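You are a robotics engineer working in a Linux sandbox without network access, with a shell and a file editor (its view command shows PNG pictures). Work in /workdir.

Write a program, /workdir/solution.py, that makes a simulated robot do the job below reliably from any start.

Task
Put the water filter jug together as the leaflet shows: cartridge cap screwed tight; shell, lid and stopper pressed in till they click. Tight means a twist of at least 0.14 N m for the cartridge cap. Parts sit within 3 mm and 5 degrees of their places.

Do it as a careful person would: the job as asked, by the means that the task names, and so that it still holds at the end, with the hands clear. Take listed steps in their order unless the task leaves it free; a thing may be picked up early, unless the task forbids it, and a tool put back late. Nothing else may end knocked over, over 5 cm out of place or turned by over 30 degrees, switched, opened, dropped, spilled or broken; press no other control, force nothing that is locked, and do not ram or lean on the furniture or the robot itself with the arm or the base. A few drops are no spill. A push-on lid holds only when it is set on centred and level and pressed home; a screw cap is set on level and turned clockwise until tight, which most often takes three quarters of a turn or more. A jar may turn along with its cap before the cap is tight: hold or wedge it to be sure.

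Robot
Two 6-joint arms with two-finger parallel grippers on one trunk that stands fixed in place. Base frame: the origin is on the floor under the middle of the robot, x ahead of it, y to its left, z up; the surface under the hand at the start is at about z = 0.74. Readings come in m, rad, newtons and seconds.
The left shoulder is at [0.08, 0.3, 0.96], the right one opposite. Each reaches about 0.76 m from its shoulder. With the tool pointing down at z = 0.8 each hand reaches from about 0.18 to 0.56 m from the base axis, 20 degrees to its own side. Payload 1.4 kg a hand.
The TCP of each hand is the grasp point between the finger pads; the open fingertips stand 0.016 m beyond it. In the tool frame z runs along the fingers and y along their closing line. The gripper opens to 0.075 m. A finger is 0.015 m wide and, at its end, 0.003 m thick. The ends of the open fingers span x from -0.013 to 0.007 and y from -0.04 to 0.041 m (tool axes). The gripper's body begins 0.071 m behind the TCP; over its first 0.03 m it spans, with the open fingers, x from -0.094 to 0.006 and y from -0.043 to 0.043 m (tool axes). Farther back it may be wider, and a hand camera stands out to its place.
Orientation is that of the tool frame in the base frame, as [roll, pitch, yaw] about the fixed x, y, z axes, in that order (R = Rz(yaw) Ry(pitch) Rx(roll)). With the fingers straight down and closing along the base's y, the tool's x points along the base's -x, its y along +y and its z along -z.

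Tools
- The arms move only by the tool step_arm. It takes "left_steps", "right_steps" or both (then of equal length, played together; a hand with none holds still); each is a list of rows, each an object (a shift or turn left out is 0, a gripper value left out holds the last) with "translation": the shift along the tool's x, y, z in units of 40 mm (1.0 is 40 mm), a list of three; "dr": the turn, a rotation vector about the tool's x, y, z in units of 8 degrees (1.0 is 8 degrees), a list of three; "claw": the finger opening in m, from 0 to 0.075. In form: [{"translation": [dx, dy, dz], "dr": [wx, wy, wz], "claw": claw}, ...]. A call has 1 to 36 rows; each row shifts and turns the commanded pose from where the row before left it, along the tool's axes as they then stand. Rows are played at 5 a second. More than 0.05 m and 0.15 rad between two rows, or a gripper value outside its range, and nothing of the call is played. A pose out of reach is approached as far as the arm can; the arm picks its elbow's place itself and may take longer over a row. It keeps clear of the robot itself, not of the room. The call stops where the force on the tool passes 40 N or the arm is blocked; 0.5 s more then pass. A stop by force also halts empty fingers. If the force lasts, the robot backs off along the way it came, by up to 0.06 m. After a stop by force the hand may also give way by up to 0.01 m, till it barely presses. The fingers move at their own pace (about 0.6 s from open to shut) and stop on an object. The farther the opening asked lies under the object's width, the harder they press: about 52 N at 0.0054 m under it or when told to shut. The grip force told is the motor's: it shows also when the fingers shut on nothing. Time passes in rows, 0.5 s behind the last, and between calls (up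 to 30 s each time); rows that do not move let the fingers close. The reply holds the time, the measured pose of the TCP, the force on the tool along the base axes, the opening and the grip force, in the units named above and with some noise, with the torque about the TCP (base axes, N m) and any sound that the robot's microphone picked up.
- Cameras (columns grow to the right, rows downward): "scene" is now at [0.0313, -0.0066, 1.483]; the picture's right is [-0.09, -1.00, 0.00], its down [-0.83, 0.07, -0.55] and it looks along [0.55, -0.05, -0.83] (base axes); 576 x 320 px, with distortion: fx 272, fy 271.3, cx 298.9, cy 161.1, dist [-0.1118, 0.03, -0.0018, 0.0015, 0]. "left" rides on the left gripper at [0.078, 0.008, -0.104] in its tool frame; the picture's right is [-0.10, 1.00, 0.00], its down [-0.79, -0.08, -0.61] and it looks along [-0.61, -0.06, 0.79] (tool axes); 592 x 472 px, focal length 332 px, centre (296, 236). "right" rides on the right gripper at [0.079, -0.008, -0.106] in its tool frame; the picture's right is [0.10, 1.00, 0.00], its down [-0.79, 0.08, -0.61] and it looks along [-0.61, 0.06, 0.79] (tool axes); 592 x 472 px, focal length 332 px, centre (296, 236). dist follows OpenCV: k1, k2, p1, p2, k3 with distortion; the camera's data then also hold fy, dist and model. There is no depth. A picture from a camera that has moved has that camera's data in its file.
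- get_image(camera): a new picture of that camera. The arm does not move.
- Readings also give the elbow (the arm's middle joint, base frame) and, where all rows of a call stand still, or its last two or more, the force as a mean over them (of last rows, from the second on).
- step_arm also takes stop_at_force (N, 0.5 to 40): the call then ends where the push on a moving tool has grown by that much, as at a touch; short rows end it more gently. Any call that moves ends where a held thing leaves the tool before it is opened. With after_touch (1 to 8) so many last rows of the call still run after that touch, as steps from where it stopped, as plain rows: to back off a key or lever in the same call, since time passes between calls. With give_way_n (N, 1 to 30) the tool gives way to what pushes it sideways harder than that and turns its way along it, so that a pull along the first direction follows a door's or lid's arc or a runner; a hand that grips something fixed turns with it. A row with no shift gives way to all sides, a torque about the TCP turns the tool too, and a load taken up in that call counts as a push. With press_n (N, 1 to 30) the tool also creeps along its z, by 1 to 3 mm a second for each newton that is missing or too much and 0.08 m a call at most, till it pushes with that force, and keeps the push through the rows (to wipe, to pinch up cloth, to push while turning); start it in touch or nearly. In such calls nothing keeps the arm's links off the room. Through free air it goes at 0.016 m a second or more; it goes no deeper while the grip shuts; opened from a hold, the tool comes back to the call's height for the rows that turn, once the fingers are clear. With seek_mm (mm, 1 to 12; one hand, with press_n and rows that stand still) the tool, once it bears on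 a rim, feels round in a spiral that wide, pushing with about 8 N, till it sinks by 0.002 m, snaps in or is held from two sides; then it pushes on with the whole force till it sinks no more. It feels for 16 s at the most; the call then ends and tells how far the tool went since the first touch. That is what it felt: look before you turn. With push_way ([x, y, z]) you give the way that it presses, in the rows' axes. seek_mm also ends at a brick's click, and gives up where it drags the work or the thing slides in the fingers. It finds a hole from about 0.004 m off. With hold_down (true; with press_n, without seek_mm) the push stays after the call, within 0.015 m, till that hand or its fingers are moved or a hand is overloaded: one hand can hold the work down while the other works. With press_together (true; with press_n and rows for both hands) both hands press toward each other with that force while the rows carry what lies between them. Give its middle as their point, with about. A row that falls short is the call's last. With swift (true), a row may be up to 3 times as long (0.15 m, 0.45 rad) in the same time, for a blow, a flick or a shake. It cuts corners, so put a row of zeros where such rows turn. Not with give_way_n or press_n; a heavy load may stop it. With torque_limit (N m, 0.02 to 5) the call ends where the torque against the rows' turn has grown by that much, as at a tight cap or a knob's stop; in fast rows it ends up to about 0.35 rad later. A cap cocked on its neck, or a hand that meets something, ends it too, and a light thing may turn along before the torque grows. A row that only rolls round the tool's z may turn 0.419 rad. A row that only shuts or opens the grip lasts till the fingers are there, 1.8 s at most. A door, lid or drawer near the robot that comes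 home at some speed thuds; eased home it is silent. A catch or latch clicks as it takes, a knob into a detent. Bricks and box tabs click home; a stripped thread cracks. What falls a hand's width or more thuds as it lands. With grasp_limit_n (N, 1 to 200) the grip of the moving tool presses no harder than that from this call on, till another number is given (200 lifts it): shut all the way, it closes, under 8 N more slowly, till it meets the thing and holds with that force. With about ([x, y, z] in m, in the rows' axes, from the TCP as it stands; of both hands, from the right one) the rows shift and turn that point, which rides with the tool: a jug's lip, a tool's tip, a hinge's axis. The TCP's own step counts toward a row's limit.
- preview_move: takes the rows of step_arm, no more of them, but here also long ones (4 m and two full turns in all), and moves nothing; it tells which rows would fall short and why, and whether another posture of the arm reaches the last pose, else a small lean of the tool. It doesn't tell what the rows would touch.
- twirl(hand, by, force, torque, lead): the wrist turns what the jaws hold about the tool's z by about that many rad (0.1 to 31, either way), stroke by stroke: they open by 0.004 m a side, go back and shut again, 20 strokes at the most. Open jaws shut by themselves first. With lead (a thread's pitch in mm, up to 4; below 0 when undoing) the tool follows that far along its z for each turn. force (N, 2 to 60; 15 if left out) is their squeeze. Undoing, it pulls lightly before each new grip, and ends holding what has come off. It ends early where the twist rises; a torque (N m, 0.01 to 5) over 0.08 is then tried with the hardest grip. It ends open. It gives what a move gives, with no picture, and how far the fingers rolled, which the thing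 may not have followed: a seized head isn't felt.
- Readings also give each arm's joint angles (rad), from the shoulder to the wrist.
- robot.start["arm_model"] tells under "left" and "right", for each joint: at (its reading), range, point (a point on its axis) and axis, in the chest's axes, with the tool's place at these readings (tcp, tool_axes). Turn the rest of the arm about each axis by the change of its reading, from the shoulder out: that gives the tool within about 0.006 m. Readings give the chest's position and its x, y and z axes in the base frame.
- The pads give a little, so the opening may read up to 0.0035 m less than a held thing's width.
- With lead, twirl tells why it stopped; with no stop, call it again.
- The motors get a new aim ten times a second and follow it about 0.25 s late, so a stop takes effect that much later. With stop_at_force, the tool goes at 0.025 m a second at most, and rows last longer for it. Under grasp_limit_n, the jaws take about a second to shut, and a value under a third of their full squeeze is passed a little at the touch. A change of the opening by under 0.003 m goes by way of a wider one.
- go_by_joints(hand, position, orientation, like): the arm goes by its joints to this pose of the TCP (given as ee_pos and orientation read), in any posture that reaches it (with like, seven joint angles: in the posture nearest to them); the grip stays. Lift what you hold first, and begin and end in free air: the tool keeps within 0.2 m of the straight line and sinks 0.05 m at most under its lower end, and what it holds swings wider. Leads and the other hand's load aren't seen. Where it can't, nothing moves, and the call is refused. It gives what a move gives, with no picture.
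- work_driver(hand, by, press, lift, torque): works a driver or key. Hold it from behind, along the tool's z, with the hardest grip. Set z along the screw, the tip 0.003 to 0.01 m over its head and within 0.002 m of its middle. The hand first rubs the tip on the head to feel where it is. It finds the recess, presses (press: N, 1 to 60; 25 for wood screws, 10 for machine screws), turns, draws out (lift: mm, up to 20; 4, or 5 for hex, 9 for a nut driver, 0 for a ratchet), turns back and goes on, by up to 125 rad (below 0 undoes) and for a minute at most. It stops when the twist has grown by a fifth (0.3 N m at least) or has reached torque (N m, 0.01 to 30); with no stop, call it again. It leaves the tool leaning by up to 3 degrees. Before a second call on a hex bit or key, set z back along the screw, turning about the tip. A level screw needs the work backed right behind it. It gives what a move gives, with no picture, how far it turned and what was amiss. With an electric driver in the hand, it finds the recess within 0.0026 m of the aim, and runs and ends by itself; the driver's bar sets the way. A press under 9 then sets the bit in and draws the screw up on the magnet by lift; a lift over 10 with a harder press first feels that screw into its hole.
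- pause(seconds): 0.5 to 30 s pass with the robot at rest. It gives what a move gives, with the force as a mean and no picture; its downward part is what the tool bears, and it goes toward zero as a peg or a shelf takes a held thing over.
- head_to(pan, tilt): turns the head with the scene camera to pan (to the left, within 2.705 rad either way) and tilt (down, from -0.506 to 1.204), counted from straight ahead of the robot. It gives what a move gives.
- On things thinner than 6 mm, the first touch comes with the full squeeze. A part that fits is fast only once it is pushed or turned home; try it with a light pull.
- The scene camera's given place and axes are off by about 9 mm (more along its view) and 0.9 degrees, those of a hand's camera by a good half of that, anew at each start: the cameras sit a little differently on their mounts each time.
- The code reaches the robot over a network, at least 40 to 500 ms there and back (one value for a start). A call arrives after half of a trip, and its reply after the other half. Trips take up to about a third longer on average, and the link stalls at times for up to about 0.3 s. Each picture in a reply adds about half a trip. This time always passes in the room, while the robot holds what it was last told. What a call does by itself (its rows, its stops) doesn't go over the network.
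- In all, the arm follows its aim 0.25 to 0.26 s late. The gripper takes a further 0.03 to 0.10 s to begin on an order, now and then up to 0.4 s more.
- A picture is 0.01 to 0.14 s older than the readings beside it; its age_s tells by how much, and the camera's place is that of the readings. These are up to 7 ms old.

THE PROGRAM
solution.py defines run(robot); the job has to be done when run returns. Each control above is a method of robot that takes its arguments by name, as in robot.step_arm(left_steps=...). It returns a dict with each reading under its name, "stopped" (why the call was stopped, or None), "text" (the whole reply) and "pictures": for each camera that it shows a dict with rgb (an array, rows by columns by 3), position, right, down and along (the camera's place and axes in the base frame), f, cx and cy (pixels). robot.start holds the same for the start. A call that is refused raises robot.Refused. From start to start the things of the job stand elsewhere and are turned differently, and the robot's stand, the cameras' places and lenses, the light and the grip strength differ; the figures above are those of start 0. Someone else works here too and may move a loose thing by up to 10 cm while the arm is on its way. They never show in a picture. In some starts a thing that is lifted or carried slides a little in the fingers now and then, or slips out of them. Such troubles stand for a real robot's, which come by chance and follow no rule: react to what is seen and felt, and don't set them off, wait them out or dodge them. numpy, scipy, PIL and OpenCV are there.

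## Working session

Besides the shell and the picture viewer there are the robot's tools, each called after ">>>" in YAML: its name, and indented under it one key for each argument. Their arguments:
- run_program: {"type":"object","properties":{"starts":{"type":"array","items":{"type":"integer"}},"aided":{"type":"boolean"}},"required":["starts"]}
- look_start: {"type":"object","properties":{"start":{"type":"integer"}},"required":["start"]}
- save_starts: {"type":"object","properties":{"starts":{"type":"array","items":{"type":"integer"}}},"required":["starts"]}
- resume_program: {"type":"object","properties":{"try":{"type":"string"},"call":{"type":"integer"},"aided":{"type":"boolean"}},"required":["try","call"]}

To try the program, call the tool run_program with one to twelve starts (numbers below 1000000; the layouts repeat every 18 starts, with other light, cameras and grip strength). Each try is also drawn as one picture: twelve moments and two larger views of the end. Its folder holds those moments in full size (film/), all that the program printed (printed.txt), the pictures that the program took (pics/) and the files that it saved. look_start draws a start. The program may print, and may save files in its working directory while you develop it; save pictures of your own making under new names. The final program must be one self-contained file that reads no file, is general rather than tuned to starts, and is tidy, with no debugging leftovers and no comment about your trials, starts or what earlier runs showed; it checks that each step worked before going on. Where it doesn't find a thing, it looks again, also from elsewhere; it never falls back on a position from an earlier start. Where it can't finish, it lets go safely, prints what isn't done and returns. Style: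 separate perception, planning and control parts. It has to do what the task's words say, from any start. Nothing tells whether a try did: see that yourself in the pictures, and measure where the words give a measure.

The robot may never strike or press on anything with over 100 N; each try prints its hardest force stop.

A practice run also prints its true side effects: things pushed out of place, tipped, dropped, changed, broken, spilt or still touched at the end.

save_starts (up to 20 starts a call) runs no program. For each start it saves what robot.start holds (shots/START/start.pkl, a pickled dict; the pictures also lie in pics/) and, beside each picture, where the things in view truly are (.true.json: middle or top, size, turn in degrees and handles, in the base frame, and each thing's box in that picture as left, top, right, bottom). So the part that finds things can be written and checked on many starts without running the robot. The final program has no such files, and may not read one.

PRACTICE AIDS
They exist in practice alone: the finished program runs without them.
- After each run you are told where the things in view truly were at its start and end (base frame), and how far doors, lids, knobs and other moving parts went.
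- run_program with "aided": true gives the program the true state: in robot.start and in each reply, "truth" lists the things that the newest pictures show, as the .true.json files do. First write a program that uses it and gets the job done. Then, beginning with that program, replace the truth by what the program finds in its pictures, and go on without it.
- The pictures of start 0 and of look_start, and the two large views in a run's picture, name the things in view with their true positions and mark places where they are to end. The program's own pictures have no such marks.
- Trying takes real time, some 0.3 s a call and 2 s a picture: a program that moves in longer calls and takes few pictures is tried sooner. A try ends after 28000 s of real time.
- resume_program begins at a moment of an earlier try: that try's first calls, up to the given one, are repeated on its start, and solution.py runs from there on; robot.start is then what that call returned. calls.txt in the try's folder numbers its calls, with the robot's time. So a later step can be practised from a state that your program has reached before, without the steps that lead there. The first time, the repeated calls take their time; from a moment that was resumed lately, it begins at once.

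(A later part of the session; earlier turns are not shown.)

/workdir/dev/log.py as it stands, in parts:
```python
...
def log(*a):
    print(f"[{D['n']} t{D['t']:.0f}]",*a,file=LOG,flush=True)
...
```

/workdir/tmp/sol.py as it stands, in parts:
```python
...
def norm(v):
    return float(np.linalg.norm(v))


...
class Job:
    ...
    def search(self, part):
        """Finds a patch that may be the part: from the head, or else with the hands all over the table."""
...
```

View /workdir/tmp/v1.png

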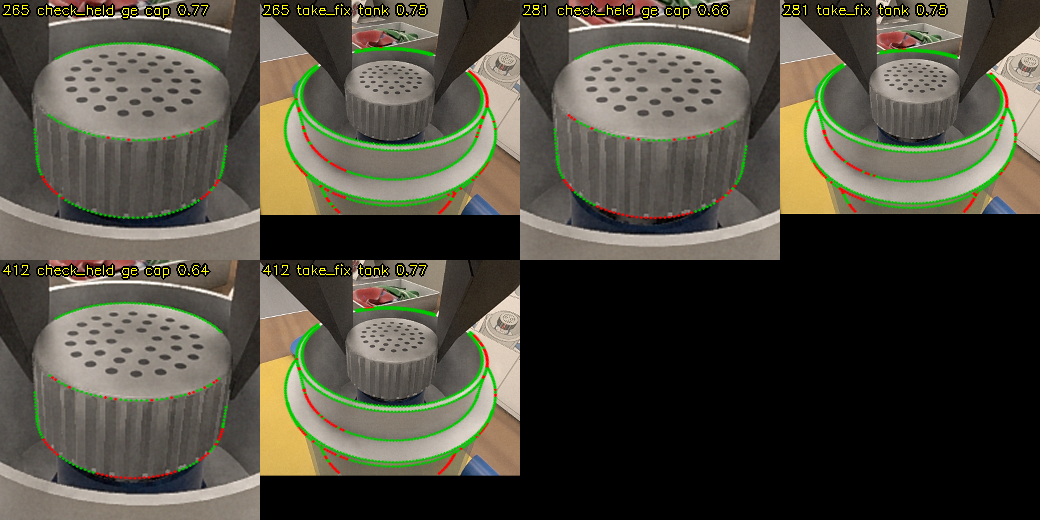

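```bash
cd /workdir/tmp; cat > d14.py <<'E'
import glob,re,sys,numpy as np,collections
np.set_printoptions(precision=1,suppress=True)
N=collections.defaultdict(list);B=collections.defaultdict(list)
for d in sorted(f for k in sys.argv[1:] for f in glob.glob(f'/workdir/runs/{k}*')):
    part=None;n=None;est=None
    for l in open(d+'/log.txt'):
        if '] fit ' in l: part=l.split('] fit ')[1].strip()
        if '] enter' in l: n=0;hand=l.split()[3]
        elif n is not None and 'FIX' in l and 'held foot' in l: n+=1;est=np.array(re.search(r'held foot \[(.*?)\]',l).group(1).split(),float)
        elif n is not None and 'TRUTH' in l and part!='tank':
            p={k:np.array(v.split(),float) for k,v in re.findall(r'(\w+) \[([^]]*)\]',l)};k=part.split()[-1]
            if k in p and 'tank' in p and abs(p[k][2]-est[2])<6:
                a=p['jug']-[60,300 if hand=='left' else -300];a/=np.linalg.norm(a);e=p[k]-p['tank']-est
                B[part].append((e[:2]@a,e[:2]@[-a[1],a[0]],e[2]))
        elif n is not None and ('check_seat' in l or 'TROUBLE' in l): N[part].append(n);n=None
for p in N: print(p,N[p],np.mean(B[p] or [0],0),np.std(B[p] or [0],0))
E
python d14.py 016 018 019
```

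```text
tank [1, 1, 1, 1, 1, 1, 1, 1, 1, 8, 3, 1, 1, 1, 1, 8, 1, 1, 1, 1, 3, 1, 1, 1, 1, 1, 1, 1, 1, 5, 1, 1, 1, 1] 0.0 0.0
cartridge shell [1, 1, 1, 1, 1, 1, 1, 1, 1, 1, 1, 1, 1, 1, 1, 1, 1, 1, 1, 1, 1, 1, 1, 1, 1, 1, 1, 1, 1, 1] [-0.2  0.   0.3] [0.6 0.5 0.6]
carbon block [1, 1, 1, 1, 1, 1, 1, 1, 1, 1, 1, 1, 1, 1, 1, 1, 1, 1, 1, 1, 1, 1, 2, 1, 1, 1, 1, 1, 1, 1] [0.6 0.  0. ] [1.8 0.7 0.8]
screen [1, 1, 1, 1, 1, 1, 1, 1, 1, 1, 1, 1, 1, 1, 2, 1, 1, 1, 1, 1, 1, 1, 1, 1, 1, 1, 1, 1, 1] [ 0.  -0.2  0.1] [0.5 0.5 0.5]
cartridge cap [8, 2, 2, 1, 1, 1, 1, 1, 1, 2, 2, 3, 1, 2, 1, 1, 3, 1, 4, 1, 1, 1, 2, 1, 1, 6, 1, 1, 8, 1] [-1.5  0.1 -0.6] [2.  0.6 0.5]
lid [1, 1, 1, 1, 1, 2, 1, 1, 1, 1, 1, 1, 1, 1, 1, 1, 1, 1, 1, 1, 1, 1, 1, 1, 1, 1, 1, 1, 1] [-0.2  0.2  1.2] [0.7 0.9 0.8]
stopper [1, 1, 1, 1, 1, 1, 1, 1, 1, 1, 1, 1, 1, 1, 1, 1, 1, 1, 1, 1, 1, 1, 1, 1, 1, 1, 1, 1, 1] [ 0.3 -0.2 -1.6] [0.7 0.6 0.7]
```

```bash
cd /workdir/tmp; cat > d15.py <<'E'
import glob,re,sys,numpy as np,collections
np.set_printoptions(precision=1,suppress=True)
W=sys.argv[1]
for d in sorted(f for k in sys.argv[2:] for f in glob.glob(f'/workdir/runs/{k}*')):
    part=None;n=None;est=None
    for l in open(d+'/log.txt'):
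        if '] fit ' in l: part=l.split('] fit ')[1].strip().split()[-1]
        if part!=W: continue
        if '] enter' in l: n=0;hand=l.split()[3];B=[]
        elif 'check_held' in l: m=l.split()[3]
        elif n is not None and 'FIX' in l and 'held foot' in l: n+=1;est=np.array(re.search(r'held foot \[(.*?)\]',l).group(1).split(),float);ih=l.split('in hand')[1].strip();pic=l[1:].split()[0]
        elif n is not None and 'TRUTH' in l and part!='tank':
            p={k:np.array(v.split(),float) for k,v in re.findall(r'(\w+) \[([^]]*)\]',l)};k=part.split()[-1]
            if k in p and 'tank' in p and abs(p[k][2]-est[2])<6:
                a=p['jug']-[60,300 if hand=='left' else -300];a/=np.linalg.norm(a);e=p[k]-p['tank']-est
                B.append((e[:2]@a,e[:2]@[-a[1],a[0]],e[2]))
        elif n is not None and ('check_seat' in l or 'TROUBLE' in l): print(d[-10:],hand[0],n,np.mean(B,0),m,pic,ih);n=None
E
python d15.py cap 016 018 019
```

```text
16_start55 r 8 [-6.3  0.6  0.3] 0.83 375 [ 7.6  0.1 29.4] lean 38.8 side 0.1
16_start56 l 2 [ 0.3 -0.2 -1.1] 0.70 307 [ 8.4 -0.  26.3] lean 25.8 side -0.0
16_start58 r 2 [-0.6  0.  -0.9] 0.62 332 [ 8.4 -0.  26.1] lean 25.5 side -0.2
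16_start60 l 1 [-0.1  1.1 -0.8] 0.74 349 [ 5.7  0.  26.3] lean 19.8 side -0.2
16_start62 r 1 [-1.2  0.4 -0.6] 0.73 281 [ 7.5 -0.1 25.7] lean 29.5 side 0.1
16_start63 l 1 [-0.4  0.6 -0.6] 0.73 293 [ 8.3 -0.  26.4] lean 25.2 side -0.1
16_start65 r 1 [-0.5  0.5 -1.4] 0.67 277 [ 6.9 -0.1 26.2] lean 19.9 side 0.1
16_start68 r 1 [ 0.2 -0.1 -0.7] 0.73 379 [10.9  0.  25.6] lean 30.5 side -0.4
16_start71 r 1 [-0.5 -0.1 -0.3] 0.72 641 [ 6.3  0.1 27. ] lean 24.8 side 0.0
18_start21 r 2 [-1.3  0.3 -0.6] 0.73 267 [ 7.5 -0.3 25.5] lean 30.7 side -0.4
18_start27 l 2 [-0.4  0.5 -0.6] 0.79 324 [10.3 -0.  25.9] lean 25.5 side -0.1
18_start61 r 3 [-0.2 -0.4 -0.8] 0.84 378 [10.8  0.2 24.4] lean 40.2 side -0.2
18_start68 r 1 [-0.3  0.4 -1.3] 0.66 303 [ 8.1 -0.1 23.5] lean 30.1 side -0.1
18_start71 r 2 [-0.9  0.2 -0.6] 0.73 491 [ 9.1  0.2 25.8] lean 29.9 side -0.2
18_start74 l 1 [ 0.6 -0.7 -0.8] 0.74 310 [ 4.  -0.1 26.6] lean 20.3 side 0.1
18_start77 r 1 [-0.4  0.1 -0.6] 0.73 266 [ 5.7 -0.2 26.3] lean 25.4 side 0.3
18_start78 l 3 [ 0.2  0.2 -1. ] 0.72 390 [ 8.7 -0.1 25.2] lean 25.6 side -0.0
19_start71 r 1 [-0.8 -0.3 -1.5] 0.73 360 [ 7.4  0.3 25.2] lean 29.8 side 0.0
19_start79 r 4 [-2.7 -0.4 -0.1] 0.84 456 [ 9.  -0.5 26.4] lean 40.1 side 0.4
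19_start80 r 1 [-1.2 -0.5 -0.2] 0.77 337 [ 6.9  0.2 27.2] lean 29.6 side -0.2
19_start81 l 1 [-0.  -0.1 -0.5] 0.79 291 [ 7.  -0.1 22.7] lean 25.3 side -0.2
19_start83 r 1 [-1.   0.5 -0.5] 0.75 335 [ 1.6  0.2 28.1] lean 18.8 side -0.0
19_start86 r 2 [-1.6  0.  -0.5] 0.66 327 [11.6  0.  25.9] lean 31.0 side -0.3
19_start87 r 1 [-0.4  0.1 -0.4] 0.65 280 [ 8.1  0.2 26.5] lean 25.0 side -0.5
19_start89 r 1 [-0.2 -0.5 -1.2] 0.82 327 [ 8.7  0.  25.2] lean 29.6 side 0.0
19_start91 r 6 [-1.8  0.9 -0.5] 0.82 355 [10.4 -0.5 25.5] lean 35.0 side -0.2
19_start92 l 1 [-0.7 -0.2 -0.2] 0.79 305 [ 5.4 -0.1 26.7] lean 19.7 side 0.2
19_start94 l 1 [-0.9  1.1  0.1] 0.72 308 [ 0.3  0.  24.2] lean 9.7 side 0.0
19_start95 r 8 [-0.8 -0.4 -1.1] 0.65 360 [ 6.6 -0.1 25.7] lean 25.0 side 0.3
19_start95 r 1 [-1.3 -0.7 -0.3] 0.64 412 [ 6.1  0.2 25.9] lean 24.8 side 0.0
```

```bash
cd /workdir; ./lg 019_start89 14 150 "FIX|TRUTH|register |check_seat" | cut -c1-170 | head -24;  ./lg 019_start71 14 110 "FIX|TRUTH|register |check_seat" | cut -c1-170 | head -20
```

```text
[16 t20] register 0.72 jug c[446.3 26.8 848.8] ax[-2.4 0.9] tilt2.6 moved [4.9 -27.7 7.8]
[19 t32] register 0.64 jug c[441.8 38.8 839.8] ax[1 -0.3] tilt1.1 moved [0.4 -15.7 -1.2]
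[36 t65] FIX [445.1 25 881 ] [-0.1 2.5] held foot [-157.6 -60 53.1] tilt 5.0 | in hand [28.1 -51.7 79.1] lean 25.0 side -3.5
[36 t65] TRUTH jug [442 39.5] -90.0 | 
[38 t68] FIX [446 26.4 880.9] [-0.1 2.9] held foot [-159.7 -74.7 66.7] tilt 1.5 | in hand [28.1 -51.7 79 ] lean 25.0 side -3.5
[38 t68] TRUTH jug [442 39.5] -90.0 | 
[40 t72] FIX [445 30.9 883.6] [0.2 1.6] held foot [-91.8 -58.5 68 ] tilt 1.1 | in hand [28.1 -51.7 79 ] lean 25.0 side -3.5
[40 t72] TRUTH jug [442 39.5] -90.0 | 
[45 t80] FIX [445 30.9 883.6] [0.2 1.6] held foot [0.5 0.2 60.5] tilt 0.0 | in hand [28.1 -51.7 79.1] lean 24.9 side -3.5
[45 t80] TRUTH jug [442 39.5] -90.0 | tank [2 -5.5 64 ] y-86 t1
[64 t96] FIX [445 30.9 883.6] [0.2 1.6] held foot [-0.4 -0.2 59.4] tilt 0.4 | in hand [28 -52 79.] lean 24.9 side -3.3
[64 t96] TRUTH jug [443.4 40.5] -91.0 | tank [0.6 -7.5 62 ] y-86 t1
[82 t111] FIX [445 30.9 883.6] [0.2 1.6] held foot [-5.1 1.4 60.1] tilt 0.3 | in hand [28 -51.9 78.9] lean 24.9 side -3.3
[82 t111] TRUTH jug [443.9 39.5] -92.0 | tank [-3.9 -3.5 63 ] y-86 t1
[102 t128] FIX [445 30.9 883.6] [0.2 1.6] held foot [4.3 0.1 59.1] tilt 0.2 | in hand [28.3 -51.9 78.9] lean 25.1 side -3.3
[102 t128] TRUTH jug [443.4 40.5] -91.0 | tank [4.6 -7.5 62 ] y-86 t1
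[120 t143] FIX [445 30.9 883.6] [0.2 1.6] held foot [0.5 5 60 ] tilt 0.1 | in hand [28.2 -52 78.9] lean 25.1 side -3.3
[120 t143] TRUTH jug [443.4 40.5] -91.0 | tank [0.6 -2.5 63 ] y-86 t1
[141 t163] check_seat left tank 0.0040
[142 t163] FIX [445.6 36.3 881.2] [0.5 2.2] 
[142 t163] TRUTH jug [443.4 40.5] -91.0 | tank [2.6 -1.5 0 ] y-86 t0
[16 t26] register 0.69 jug c[446.8 23.9 849.4] ax[-2.5 1 ] tilt2.7 moved [21.8 -26.4 8.4]
[19 t39] register 0.68 jug c[441.3 38.1 840.2] ax[0.9 -0.3] tilt0.9 moved [16.3 -12.1 -0.8]
[36 t78] FIX [446.4 24.8 880.7] [-0.2 2.5] held foot [-161.3 -62.1 57.8] tilt 5.5 | in hand [27.9 -51.6 75.2] lean 25.6 side -3.5
[36 t78] TRUTH jug [442 39.5] -90.0 | 
[38 t82] FIX [447.7 26.1 880.7] [-0.2 2.9] held foot [-161.5 -75.8 65.9] tilt 1.7 | in hand [28 -51.6 75.2] lean 25.6 side -3.5
[38 t82] TRUTH jug [442 39.5] -90.0 | 
[40 t87] FIX [445.6 30.8 883.7] [0.2 1.8] held foot [-92 -59.3 66.9] tilt 0.6 | in hand [27.9 -51.5 75.3] lean 25.6 side -3.6
[40 t87] TRUTH jug [442 39.5] -90.0 | 
[45 t97] FIX [445.6 30.8 883.7] [0.2 1.8] held foot [-0.4 -0.5 57.6] tilt 0.1 | in hand [27.9 -51.5 75.3] lean 25.6 side -3.6
[45 t97] TRUTH jug [442 39.5] -90.0 | tank [3 -6.5 60 ] y-86 t1
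[63 t118] FIX [445.6 30.8 883.7] [0.2 1.8] held foot [-0.8 -0.1 59.9] tilt 0.6 | in hand [27.7 -52 75.1] lean 25.5 side -3.2
[63 t118] TRUTH jug [442 39.5] -90.0 | tank [3 -5.5 63 ] y-86 t1
[80 t139] FIX [445.6 30.8 883.7] [0.2 1.8] held foot [-4.8 1.9 59.4] tilt 0.4 | in hand [27.7 -51.9 75.2] lean 25.4 side -3.3
[80 t139] TRUTH jug [442.4 39.5] -91.0 | tank [-1.4 -2.5 62 ] y-86 t1
[103 t168] check_seat left tank 0.0040
[104 t168] FIX [440.7 32.9 881 ] [0.6 2.2] 
[104 t168] TRUTH jug [442 39.5] -90.0 | tank [-1 -3.5 0 ] y-86 t0
```

```bash
cd /workdir; ls; wc -l src/*; cat src/60_control.py
```

```text
build.py
dev
lg
log.txt
mkres.py
moves.txt
mv_
pics
rep.py
runs
shots
solution.py
src
start0
tmp
   127 src/00_geometry.py
   251 src/10_parts.py
   290 src/20_vision.py
   231 src/30_scene.py
   120 src/35_survey.py
    86 src/40_kinematics.py
   302 src/50_planning.py
   196 src/60_control.py
   486 src/70_job.py
  2089 total
# ======================================================================================
# Control: one arm
# ======================================================================================

TWIST_STEP = 5 * DEG


class Link:
    """The robot, its latest readings, and how many clicks are still to be heard: a joint that pops open adds one."""

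    def __init__(self, robot):
        self.robot, self.readings, self.clicks_due = robot, dict(robot.start), 0

    def call(self, tool, **arguments):
        try:
            reply = getattr(self.robot, tool)(**arguments)
        except self.robot.Refused as refusal:
            raise Trouble(f"the robot refused a move: {refusal}")
        self.readings.update(reply)
        heard = " ".join(line for line in reply["text"].splitlines() if line.startswith("heard"))
        self.clicks_due = max(0, self.clicks_due + heard.count("pop") - heard.count("snap") - heard.count("click"))
        return reply

    def picture(self, camera):
        return self.call("get_image", camera=camera)["pictures"][camera]


def eased(count):
    """Shares of a way for so many rows, slow at both ends."""
    speed = np.minimum(np.minimum(np.arange(count), np.arange(count)[::-1]) + 1, 3)
    return np.cumsum(speed) / speed.sum()


class Arm:
    def __init__(self, link, hand):
        self.link, self.hand = link, hand
        self.aim = self.pose  # the commanded pose, which the soft joints trail
        self.held = None  # the part in the fingers, in the tool frame
        self.stated_mount = self.mount = None

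    @property
    def pose(self):
        readings = self.link.readings
        return Pose(Rotation.from_euler("xyz", readings[f"{self.hand}_orientation"]).as_matrix(), readings[f"{self.hand}_ee_pos"])

    @property
    def opening(self):
        return float(self.link.readings[f"{self.hand}_grip_width"])

    @property
    def force(self):
        return np.array(self.link.readings[f"{self.hand}_ft_force"], float)

    @property
    def torque(self):
        return np.array(self.link.readings[f"{self.hand}_wrist_torque"], float)

    def play(self, poses, claw=None, **options):
        """Commands poses row by row. Gives why the robot stopped, or None."""
        now, commanded, *slacks = (slack_at(self.hand, pose) for pose in (self.pose, self.aim, *poses))
        if min(slacks) < min(0.0, now, commanded) - 0.02:
            raise Trouble("the pose is out of reach")
        poses = [a.toward(b, (i + 1) / count) for a, b in zip([self.aim, *poses], poses)
                 for count in [1 + int(max(np.divide(a.gap(b), (0.045, 0.14))))] for i in range(count)]
        for first in range(0, len(poses), 36):
            rows = []
            for pose in poses[first:first + 36]:
                step = self.aim.inverse() @ pose
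                rows.append({"translation": (step.p / 0.04).tolist(), "dr": (rotvec(step.R) / (8 * DEG)).tolist()})
                self.aim = pose
            if claw is not None:
                rows[0]["claw"] = float(np.clip(claw, 0, MAX_OPENING))
            stopped = self.link.call("step_arm", **{f"{self.hand}_steps": rows}, **options)["stopped"]
            if stopped:
                self.aim = self.pose
                return stopped
        return None

    def glide(self, poses, claw=None):
        """Commands poses on a way that should be free."""
        stopped = self.play(poses, claw)
        if stopped:
            raise Trouble(f"the arm was stopped ({stopped})")

    def line(self, goal, pace=0.012):
        goal = within_reach(self.hand, goal)
        distance, angle = self.aim.gap(goal)
        count = int(np.ceil(max(distance / pace, angle / (5 * pace), 1)))
        self.glide([self.aim.toward(goal, share) for share in eased(count + 2 * (count > 1))])

    def back_off(self, shift):
        """Takes the hand away by a shift. It stops short where the joints require it."""
        goals = (within_reach(self.hand, self.aim.shifted(share * shift)) for share in (1, 0.7, 0.4))
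        self.line(next((goal for goal in goals if slack_at(self.hand, goal) > 0), self.aim))

    def follow(self, route, claw=None):
        """Goes through postures, and checks the commanded pose against the readings at the end."""
        joints = np.vstack([np.linspace(a, b, 25) for a, b in zip(route, route[1:])])
        poses = poses_at(self.hand, joints)
        pace = (0.025, 0.1) if self.held else (0.036, 0.125)
        length = np.cumsum([0] + [max(np.divide(a.gap(b), pace)) + 1e-9 for a, b in zip(poses, poses[1:])])
        marks = eased(int(length[-1]) + 3) * length[-1]
        self.glide(poses_at(self.hand, np.array([np.interp(marks, length, column) for column in joints.T]).T), claw)
        if self.aim.gap(self.pose)[0] > 0.025:
            raise Trouble("something holds the hand back")
        self.aim = self.aim.toward(self.pose, 0.25)

    def settle(self, goal, tolerance=0.8 * MM, point=np.zeros(3), tries=6):
        """Nudges the command until a point of the tool is, by the readings, where the goal has it."""
        for attempt in range(tries):
            miss, turn = goal.apply(point) - self.pose.apply(point), rotvec(goal.R @ self.pose.R.T)
            crooked = attempt < 2 and norm(turn) > 0.8 * DEG
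            if norm(miss * [1, 1, 0.5]) < tolerance and not crooked:
                return
            strained = self.aim.gap(self.pose)[0] > 0.011
            if norm(miss) > (0.006 if strained else 0.015):
                raise Trouble("something holds the hand back")
            if strained:
                return
            aim = self.aim.turned(rot(0.7 * turn * crooked), self.aim.apply(point))
            self.glide([aim.shifted(0.7 * miss)] * 2)

    def reach(self, goal, tolerance=0.8 * MM, point=np.zeros(3), pace=0.012):
        goal = within_reach(self.hand, goal, point)
        self.line(goal, pace)
        self.settle(goal, tolerance, point)

    def miss(self, goal, point):
        return goal.apply(point) - self.pose.apply(point)

    def steady(self, goal, point, tolerance=0.4 * MM, tries=5):
        """Brings a point of the tool plumb over where the goal has it."""
        for _ in range(tries):
            miss = flat(self.miss(goal, point))
            if norm(miss) < tolerance:
                return
            self.glide([self.aim.shifted(0.7 * miss)])

    def lower(self, goal, point, step=2.5 * MM):
        """Lets a point of the tool down to where the goal has it, keeping it plumb. Gives whether it got there."""
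        lags = []
        while (miss := self.miss(goal, point))[2] < -0.7 * MM:
            lags.append(self.pose.p[2] - self.aim.p[2])
            if lags[-1] > np.clip(lags[0], 0, 0.003) + 0.006:
                return False
            self.glide([self.aim.shifted(0.6 * flat(miss) + max(miss[2], -step) * UP)])
        return True

    def bear_down(self, point, most):
        """Pushes down at a point of the tool, harder and harder, till something clicks."""
        pose = self.pose
        for force in range(4, most + 1, 2):
            if not self.link.clicks_due or self.play([pushing_aim(self.hand, pose, -force * UP, pose.apply(point))]):
                break
        self.line(pose, 0.02)

    def twist(self, point, angle, push, limit):
        """Turns clockwise about the upright through a point of the tool, pushing down.
        Gives whether the turn ended early because the torque had grown by the limit."""
        start = self.pose
        pivot = start.apply(point)
        first, *aims = (pushing_aim(self.hand, start.turned(rot_z(-turn), pivot), -push * UP, pivot)
                        for turn in np.linspace(0, angle, 1 + round(angle / TWIST_STEP)))
        self.line(first, 0.02)
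        return bool(self.play(aims, torque_limit=limit))

    def grip(self, opening):
        """Sets the fingers and waits till they stand."""
        for _ in range(4):
            before = self.opening
            self.play([self.aim] * 2, opening)
            if abs(self.opening - opening) < MM or abs(self.opening - before) < 0.3 * MM:
                return

    def has(self, grip):
        """Whether the shut fingers stand as far apart as they should in a grip."""
        return max(grip.width - 0.006, 0.0004) < self.opening < grip.width + (0.011 if grip.wall else 0.005)

    def calibrate(self):
        shots = []
        for opening in (0.035, MAX_OPENING):
            self.grip(opening)
            shots.append((self.link.picture(self.hand), self.opening))
        self.stated_mount = self.pose.inverse() @ camera_of(shots[-1][0])
        match, self.mount = calibrate_mount(shots, self.stated_mount)
        return match

    def look(self):
        """A view from the hand's camera, and the tool's pose that goes with it."""
        picture = self.link.picture(self.hand)
        tool = camera_of(picture) @ self.stated_mount.inverse()
        view = View(picture, tool @ self.mount)
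        view.cover_gripper(tool, self.opening)
        return view, tool
```

```bash
cd /workdir; sed -n 1,420p src/70_job.py
```

```text
# ======================================================================================
# Control: the job
# ======================================================================================

PANS = (0.05, 0.45, -0.35)
FIRM_PUSH = 26  # N
TIGHT = 0.14  # N m
TURN_BIT = 20 * DEG
CENTRED = {LID: 1.2 * MM, STOPPER: 1.9 * MM}  # how near the jug's axis the tank is to be seen once these are on
FEELING_ROUND = ((0, 0), (0, 0), (-1, 0), (1, 0), (0, 1), (0, -1), (-2, 0), (2, 0))
ATTEMPTS = 6


def parking(hand):
    yaw = 70 * DEG * SIDES[hand]
    return Pose(tool_axes(yaw, 10 * DEG), arm_base(hand) + 0.3 * heading(yaw) + 0.05 * UP)


class Job:
    def __init__(self, robot):
        self.link = Link(robot)
        self.arms = {hand: Arm(self.link, hand) for hand in SIDES}
        self.scene = self.planner = None
        self.head_error = np.zeros(3)  # from where the head's camera is said to be to where it is
        self.viewpoints = {part: [] for part in PARTS}  # from where each part has been looked for
        self.done = []

    # ---------------------------------------------------------------- getting about

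    def travel(self, arm, goal, opening=None):
        other = next(other for other in self.arms.values() if other is not arm)
        if goal.gap(parking(arm.hand))[0] > 0.01:
            self.park(other)
        centres, sizes, _ = self.planner.arm_balls(other.hand, joints_at(other.hand, other.pose)[None], other.opening)
        route = self.planner.path(arm.hand, arm.aim, goal, max(arm.opening, opening or 0), arm.held, (centres[0], sizes))
        if route is None:
            raise Trouble("there is no clear way for the arm")
        arm.follow(route, opening)

    def park(self, arm):
        if arm.pose.gap(parking(arm.hand))[0] > 0.03:
            self.travel(arm, parking(arm.hand))

    def withdraw(self, arm):
        """Takes the strain off an arm, lets go of what it should not lift, and raises it."""
        if arm.held and not arm.has(arm.held.grip):
            lost = arm.held.moved(arm.pose)
            if norm(flat(lost.centre - self.scene.jug.foot)) > TANK.radius + lost.shape.radius / 2:
                self.scene.loose[lost.shape] = self.scene.lying(lost.shape, lost.centre, UP)
            self.let_go(arm)
        if arm.pose.gap(parking(arm.hand))[0] < 0.03:
            return
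        arm.play([arm.pose])
        if not arm.held or arm.held.shape in self.scene.inserted:
            self.let_go(arm)
        arm.back_off(0.09 * UP)

    # ---------------------------------------------------------------- looking

    def unfold(self):
        """Finds how the cameras sit on the hands, and swings the arms out of the head's view."""
        for arm in self.arms.values():
            match = arm.calibrate()
            start, end = joints_at(arm.hand, arm.aim), joints_at(arm.hand, parking(arm.hand))
            arm.follow([start, np.r_[start[0], end[1:]], end])
            if match < 0.7:
                arm.calibrate()

    def get_bearings(self):
        self.head_error = np.zeros(3)
        self.scene = self.find_board()
        self.planner = Planner(self.scene)
        self.survey()
        self.register()

    def overview(self, pan):
        for arm in self.arms.values():
            self.park(arm)
        self.link.call("head_to", pan=pan, tilt=1.02)
        picture = self.link.picture("scene")
        return Survey(View(picture, camera_of(picture).shifted(self.head_error), zoom=2))

    def find_board(self):
        for pan in PANS:
            survey = self.overview(pan)
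            found, camera = survey.board(), survey.view.camera
            if found and abs(found[1] / BOARD_SIZE[1] - 1) < 0.08:
                self.head_error = (camera.p[2] - BOARD_Z) * (BOARD_SIZE[1] / found[1] - 1) * UP
                survey.view.camera = camera.shifted(self.head_error)
                return Scene(survey.board()[0], survey.view.camera.p)
        raise Trouble("the board is not to be seen")

    def survey(self, wanted=None):
        """Sees from the head where the jug and the loose parts are by now; turns it if the jug or a wanted part is missing."""
        taken = self.scene.inserted + [arm.held.shape for arm in self.arms.values() if arm.held]
        taken += [part for part, body in self.scene.loose.items() if on_jug(body)]
        for pan in PANS:
            survey = self.overview(pan)
            match, jug = survey.jug(self.scene)
            if match > 0.3:
                self.scene.jug = jug
            survey.update(self.scene, [part for part in PARTS if part not in taken])
            if match > 0.3 and wanted in (None, *self.scene.loose):
                return

    def look_at(self, body, avoid, **wishes):
        hand, pose = self.planner.viewpoint(body, avoid=avoid[-3:], **wishes)
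        avoid.append(pose)
        self.travel(self.arms[hand], pose, MAX_OPENING)
        return self.arms[hand].look()

    def register(self):
        """Shifts what the head has seen to where the hands find the jug."""
        tried, shifts = [], []
        for hand in 2 * list(SIDES):
            view, tool = self.look_at(self.scene.jug, tried, hands=[hand], distance=0.22)
            match, tank = locate_jug(view, self.scene.jug, self.scene.bodies([JUG]), 0.045)
            if match > 0.35:
                shifts.append(flat(Fix(tool, tank).origin - self.scene.jug.foot))
            if len(shifts) == 2:
                break
        if not shifts:
            raise Trouble("the jug is not to be seen")
        self.scene.shift(np.mean(shifts, axis=0))
        self.head_error += np.mean(shifts, axis=0)

    def search(self, part):
        """Finds a patch that may be the part: from the head, or else with the hands all over the table."""
        self.survey(part)
        for x, y in ((0.13, 0), (0.13, 0.3), (0.13, -0.3), (-0.1, -0.3), (-0.12, 0), (-0.1, 0.3)):
            if part not in self.scene.loose:
                spot = self.scene.lying(part, self.scene.board.apply([x, y, 0]), UP)
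                Survey(self.look_at(spot, [], distance=0.3)[0]).update(self.scene, [part])
        if part not in self.scene.loose:
            raise Trouble(f"the {part.name} is not to be seen")
        return self.scene.loose[part]

    def examine(self, part):
        """Finds a part, and makes sure with a close look what it is and how it lies."""
        if part in self.scene.loose and on_jug(self.scene.loose[part]):
            return
        self.scene.ruled_out.clear()
        for _ in range(5):
            guess = self.search(part)
            for _ in range(2):
                match, body = recognise(self.look_at(guess, self.viewpoints[part])[0], self.scene, guess)
                if match > SEEN:
                    break
            del self.scene.loose[part]
            if match > SEEN:
                self.scene.loose[body.shape] = self.scene.settled(body, guess)
            if part in self.scene.loose:
                return
            self.scene.ruled_out.append((part, guess.centre))
        raise Trouble(f"the {part.name} is not to be found")

    def examine_jug(self, part):
        """Finds out whether a part is in its place, or lies astray on the jug."""
        was_in, tried = part in self.scene.inserted, []
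        if was_in:
            self.scene.inserted.remove(part)
        self.scene.loose[part] = self.scene.seated(part, part.mouth)
        for _ in range(2 + was_in):
            match, body = recognise_on_jug(self.look_at(self.scene.loose[part], tried, lean=15 * DEG)[0], self.scene, part)
            if match > SEEN:
                break
        del self.scene.loose[part]
        if match > SEEN and self.scene.in_place(body):
            self.scene.inserted.append(part)
        elif match > SEEN:
            self.scene.loose[part] = body

    def check_held(self, arm, view, tool, others=()):
        """Sees how the part lies in the fingers by now."""
        part, expected = arm.held.shape, [arm.held.moved(tool)]
        if not arm.has(arm.held.grip):
            raise Trouble(f"the {part.name} is not in the hand")
        if len(outline(view, expected, others)[0]) > 0.5 * len(outline(view, expected)[0]):
            match, (body,) = locate(view, expected, others, 0.008)
            if match > 0.3:
                arm.held = body.moved(tool.inverse())

    def take_fix(self, arm, fix=None, sight=None):
        """Looks at the jug and what is in it, and at the part in the hand."""
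        view, tool = sight or arm.look()
        guess = fix or Fix(tool, self.scene.seated(TANK))
        bodies = [guess.expected(tool, Body(part, part.seat * UP)) for part in self.scene.inserted]
        hosts = [body for body in bodies if body.shape in (TANK, LID)]
        others = [body for body in bodies if body not in hosts]
        if arm.held:
            self.check_held(arm, view, tool, bodies)
            others.append(arm.held.moved(tool))
        if hosts:
            for radius in (0.006, 0.025) if fix else (0.025,):
                match, (tank, *_) = locate(view, hosts, others, radius, 2.5 * radius)
                if match > 0.35:
                    return Fix(tool, tank)
        else:
            jug = guess.expected(tool, Jug(-TANK_OVER_JUG * UP, UP, self.scene.jug.handle))
            match, tank = locate_jug(view, jug, others, 0.012 if fix else 0.025)
            if fix and (match < 0.5 or norm(Fix(tool, tank).origin - fix.origin) > 0.015):  # the tank in the hand hides the jug
                return fix
            if match > 0.35:
                return Fix(tool, tank)
        raise Trouble("the jug is not where it was")

    def check_seat(self, arm, part, leeway):
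        """Makes sure that a part sits level, and no more than the leeway over its seat."""
        view, tool = arm.look()
        fix = self.take_fix(arm, sight=(view, tool))
        if part in (TANK, LID, BLOCK):  # the fix has found the first two; the screen's height will tell of the block
            return
        tank, *others = (fix.expected(tool, Body(other, other.seat * UP)) for other in self.scene.inserted if other is not part)
        match, height, tilt = seat_of(view, tank, part, [tank, *others])
        if match < 0.3 or abs(height - part.seat) > leeway or tilt > 6 * DEG:
            raise Trouble(f"the {part.name} does not sit in its place")

    # ---------------------------------------------------------------- taking and leaving

    def take(self, arm, held, pose):
        part = held.shape
        body, others = held.moved(pose), self.scene.bodies([part])
        self.travel(arm, pose.shifted(0.045 * backing(pose.R)), opening_at(held, body))
        for standoff, radius in ((0.022, 0.03), (0.0, 0.008)):
            view, tool = arm.look()
            match, (body,) = locate(view, [body], others, radius)
            if match < SEEN_AGAIN:
                raise Trouble(f"the {part.name} is not where it was")
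            goal = carrying(pose, held, body)
            arm.reach(goal.shifted(standoff * backing(goal.R)), 1.2 * MM + standoff / 10)
        arm.grip(0)
        if not arm.has(held.grip):
            raise Trouble(f"the fingers missed the {part.name}")
        arm.held = held
        del self.scene.loose[part]
        arm.back_off(0.04 * UP)
        self.check_held(arm, *arm.look(), others)

    def put_down(self, arm, place):
        (pose,) = least_awkward([self.planner.on_table(arm.hand, arm.held, place)])
        body = as_planned(arm.held).moved(pose)
        self.travel(arm, pose.shifted(0.04 * UP))
        self.check_held(arm, *arm.look())
        pose = carrying(pose, arm.held, body)
        arm.reach(pose.shifted(0.014 * UP), 2 * MM)
        arm.lower(pose.shifted(-0.014 * UP), arm.held.centre)
        self.scene.loose[place.shape] = place
        self.let_go(arm, body.grip.opening)
        arm.back_off(0.045 * backing(pose.R))

    def let_go(self, arm, opening=None):
        arm.held = None
        arm.play([arm.aim.shifted(max(0.0, arm.pose.p[2] - arm.aim.p[2]) * UP)])
        arm.grip(opening or min(MAX_OPENING, arm.opening + 0.011))

    def fetch(self, part):
        """Gets a part into a hand, in a grasp with which it can be fitted. Gives that arm."""
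        for _ in range(5):
            self.examine(part)
            hand, held, pose, stops = self.planner.picking(self.scene.loose[part])
            arm = self.arms[hand]
            self.planner.failed.append((hand, pose))
            self.take(arm, held, pose)
            self.planner.failed.pop()
            stop = self.planner.next_stop(hand, arm.held, stops)
            if stop is None:
                return arm
            self.put_down(arm, stop)
        raise Trouble(f"the {part.name} can't be brought upright")

    # ---------------------------------------------------------------- fitting

    def hover(self, arm, pose):
        """Brings the held part over the jug, looking at each stage of the way."""
        detours = self.planner.coming_in(arm.hand, arm.held, pose)
        self.travel(arm, detours[0] @ pose)
        fix, height = None, arm.held.shape.release + headroom(arm.held.shape)[2]
        for detour in detours:
            fix = self.take_fix(arm, fix)
            arm.line(detour @ fix.pose_for(pose, arm.held, height))
        return fix

    def enter(self, arm, near, fix):
        """Lets the held part down through or over the rim. If it bears on the rim, tries again a little aside."""
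        part = arm.held.shape
        ahead = unit(flat(-near.R[:, 0]))
        for forward, sideways in (5 if part is TANK else 1.4) * MM * np.array(FEELING_ROUND):
            def goal(height):
                return fix.pose_for(near, arm.held, height).shifted(forward * ahead + sideways * np.cross(UP, ahead)), arm.held.foot

            arm.reach(goal(part.mouth + 0.009)[0], 1.5 * MM, arm.held.foot, 0.008)
            fix = self.take_fix(arm, fix)
            arm.reach(goal(part.mouth + 0.007)[0], 1.5 * MM, arm.held.foot, 0.008)
            arm.lower(*goal(part.mouth + 0.003))
            arm.steady(*goal(part.mouth + 0.003))
            if arm.lower(*goal(part.mouth - 0.005)):
                arm.lower(*goal(part.release - MM), 6 * MM)
            if arm.miss(*goal(min((part.mouth + part.release) / 2, part.release + 0.006)))[2] > 0:
                return
        raise Trouble(f"the {part.name} does not go in")

    def insert(self, arm):
        part = arm.held.shape
        (near,) = least_awkward([self.planner.at_jug(arm.hand, arm.held)])
        if part in CLICKING:
            self.link.clicks_due = 1
        self.enter(arm, near, self.hover(arm, near.shifted(headroom(part))))
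        self.scene.inserted.append(part)
        if part in (LID, STOPPER):
            arm.bear_down(arm.held.top, FIRM_PUSH)
        self.let_go(arm)
        arm.back_off(headroom(part))
        self.check_seat(arm, part, 7 * MM if part is CAP else 4 * MM)

    def press(self, part, force):
        """Pushes on a part with the fingertips till it clicks."""
        hand, touching, near = self.planner.pressing(part, force)
        arm = self.arms[hand]
        self.travel(arm, near.shifted(0.06 * UP), part.press)
        fix = self.take_fix(arm)
        arm.reach(fix.pose_for(near, touching, part.seat + 0.012), 1.5 * MM, touching.top)
        fix = self.take_fix(arm, fix)
        arm.lower(fix.pose_for(near, touching, part.seat - 0.003), touching.top)
        arm.bear_down(touching.top, force)
        arm.back_off(0.06 * UP)
        self.check_seat(arm, part, 3 * MM)

    def clasp(self, arm, held, near, fix=None):
        """Shuts the fingers on a part that is in the jug."""
        part = held.shape
        if fix is None:
            self.travel(arm, near.shifted(headroom(part)), held.grip.width + 0.012)
            fix = self.take_fix(arm)
            arm.reach(fix.pose_for(near, held, part.release + part.height - held.grip.height + 0.008), 1.5 * MM)
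        arm.reach(fix.pose_for(near, held, (part.seat + part.release) / 2), 2 * MM)
        fix = self.take_fix(arm, fix)
        arm.settle(fix.pose_for(near, held, (part.seat + part.release) / 2))
        arm.grip(0)
        if not arm.has(held.grip):
            raise Trouble(f"the fingers missed the {part.name}")
        return fix

    def stroke(self, arm, held, span, torques):
        """Turns the clasped cap bit by bit, and notes the torque after each bit. Pushing down keeps the tank and
        the jug from turning along. Gives the angle at which the cap came to a stop; infinite if it didn't."""
        start = arm.pose
        for _ in range(round(span / TURN_BIT)):
            strained = sum(torque > TIGHT for torque in torques[-3:])
            if strained == 3:
                break
            if arm.twist(held.centre, TURN_BIT, 16 + 5 * strained, 1.8 * TIGHT):
                return start.gap(arm.pose)[1]
            torques.append(arm.torque[2])
        return np.inf

    def screw(self):
        """Turns the cap stroke by stroke till, gripped anew twice, it hardly goes any farther, or takes the jug along."""
        hand, held, first, span = self.planner.turning(CAP)
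        arm, fix, torques, stops = self.arms[hand], None, [0.0], [np.inf]
        for _ in range(6 + int(4 * np.pi / span)):
            fix = self.clasp(arm, held, first, fix)
            stops.append(self.stroke(arm, held, span, torques))
            arm.line(arm.pose, 0.02)
            self.let_go(arm)
            if np.isfinite(stops[-1]):
                arm.aim = arm.pose
            if min(torques[-3:]) > TIGHT or max(stops[-2:]) < 14 * DEG:
                arm.back_off(headroom(CAP))
                return self.check_seat(arm, CAP, 2 * MM)
        raise Trouble("the cartridge cap does not get tight")

    def measure_tank(self):
        """How far the tank sits off the jug's axis, from two sides. Each look tells that across its sight."""
        stack = [self.scene.seated(part) for part in self.scene.inserted if part in (TANK, *CLICKING)]
        facings, tried, normals, offsets = bearing(self.scene.jug.handle) + Jug.CLEAR_SIGHTS, [], [], []
        for _ in range(5):
            view, _ = self.look_at(self.scene.jug, tried, lean=30 * DEG, distance=0.24, facings=facings)
            match, offset = tank_offset(view, stack, self.scene.jug.handle)
            sight = bearing(stack[0].foot - view.camera.p)
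            if match > 0.33:
                normals.append(heading(sight + np.pi / 2))
                offsets.append(offset @ normals[-1])
                facings = facings[np.abs(np.sin(facings - sight)) > 0.8]
            if len(offsets) == 2:
                return np.linalg.lstsq(normals, offsets, rcond=0.3)[0]
        raise Trouble("the jug's wall is not to be seen")

    def centre_tank(self, tolerance):
        """The tank has some play in the jug: slides it to the middle by the lid's neck.
        The joints' own play swallows some of each slide, and the next one allows for that."""
        swallowed, way = 0.4 * MM, np.zeros(3)
        for attempt in range(5):
            offset = self.measure_tank()
            if norm(offset) < max(tolerance, 0.55 * MM * attempt):
                return
            swallowed, way = np.clip(swallowed + 0.6 * offset @ way, 0, 2 * MM), unit(offset)
            hand, held, near, span = self.planner.turning(LID)
            arm = self.arms[hand]
            fix = self.clasp(arm, held, near.turned(rot_z(-span / 2), self.scene.jug.foot))
            pulled = flat(fix.place_of(arm.pose, held).top) @ np.outer(*2 * [arm.pose.R[:, 1]])  # by the fingers as they shut
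            at_ease, shift = arm.aim, -offset - swallowed * way - pulled
            arm.steady(arm.pose.shifted(shift), held.top, tries=10)
            arm.glide([at_ease.shifted(shift)])
            self.let_go(arm)
            arm.back_off(headroom(LID) + 0.015 * UP)
        raise Trouble("the tank does not stay in the middle of the jug")

    def latch(self, part):
        """Presses on a part while a click is due. One that sits in its place and stays silent is noted."""
        if part.press is None:
            return
        for force in (FIRM_PUSH, FIRM_PUSH + 8):
            if self.link.clicks_due:
                self.press(part, force)
        if self.link.clicks_due:
            self.link.clicks_due = 0
            print(f"Not certain: the {part.name} sits in its place, but no click was heard.")

    # ---------------------------------------------------------------- the whole job
```

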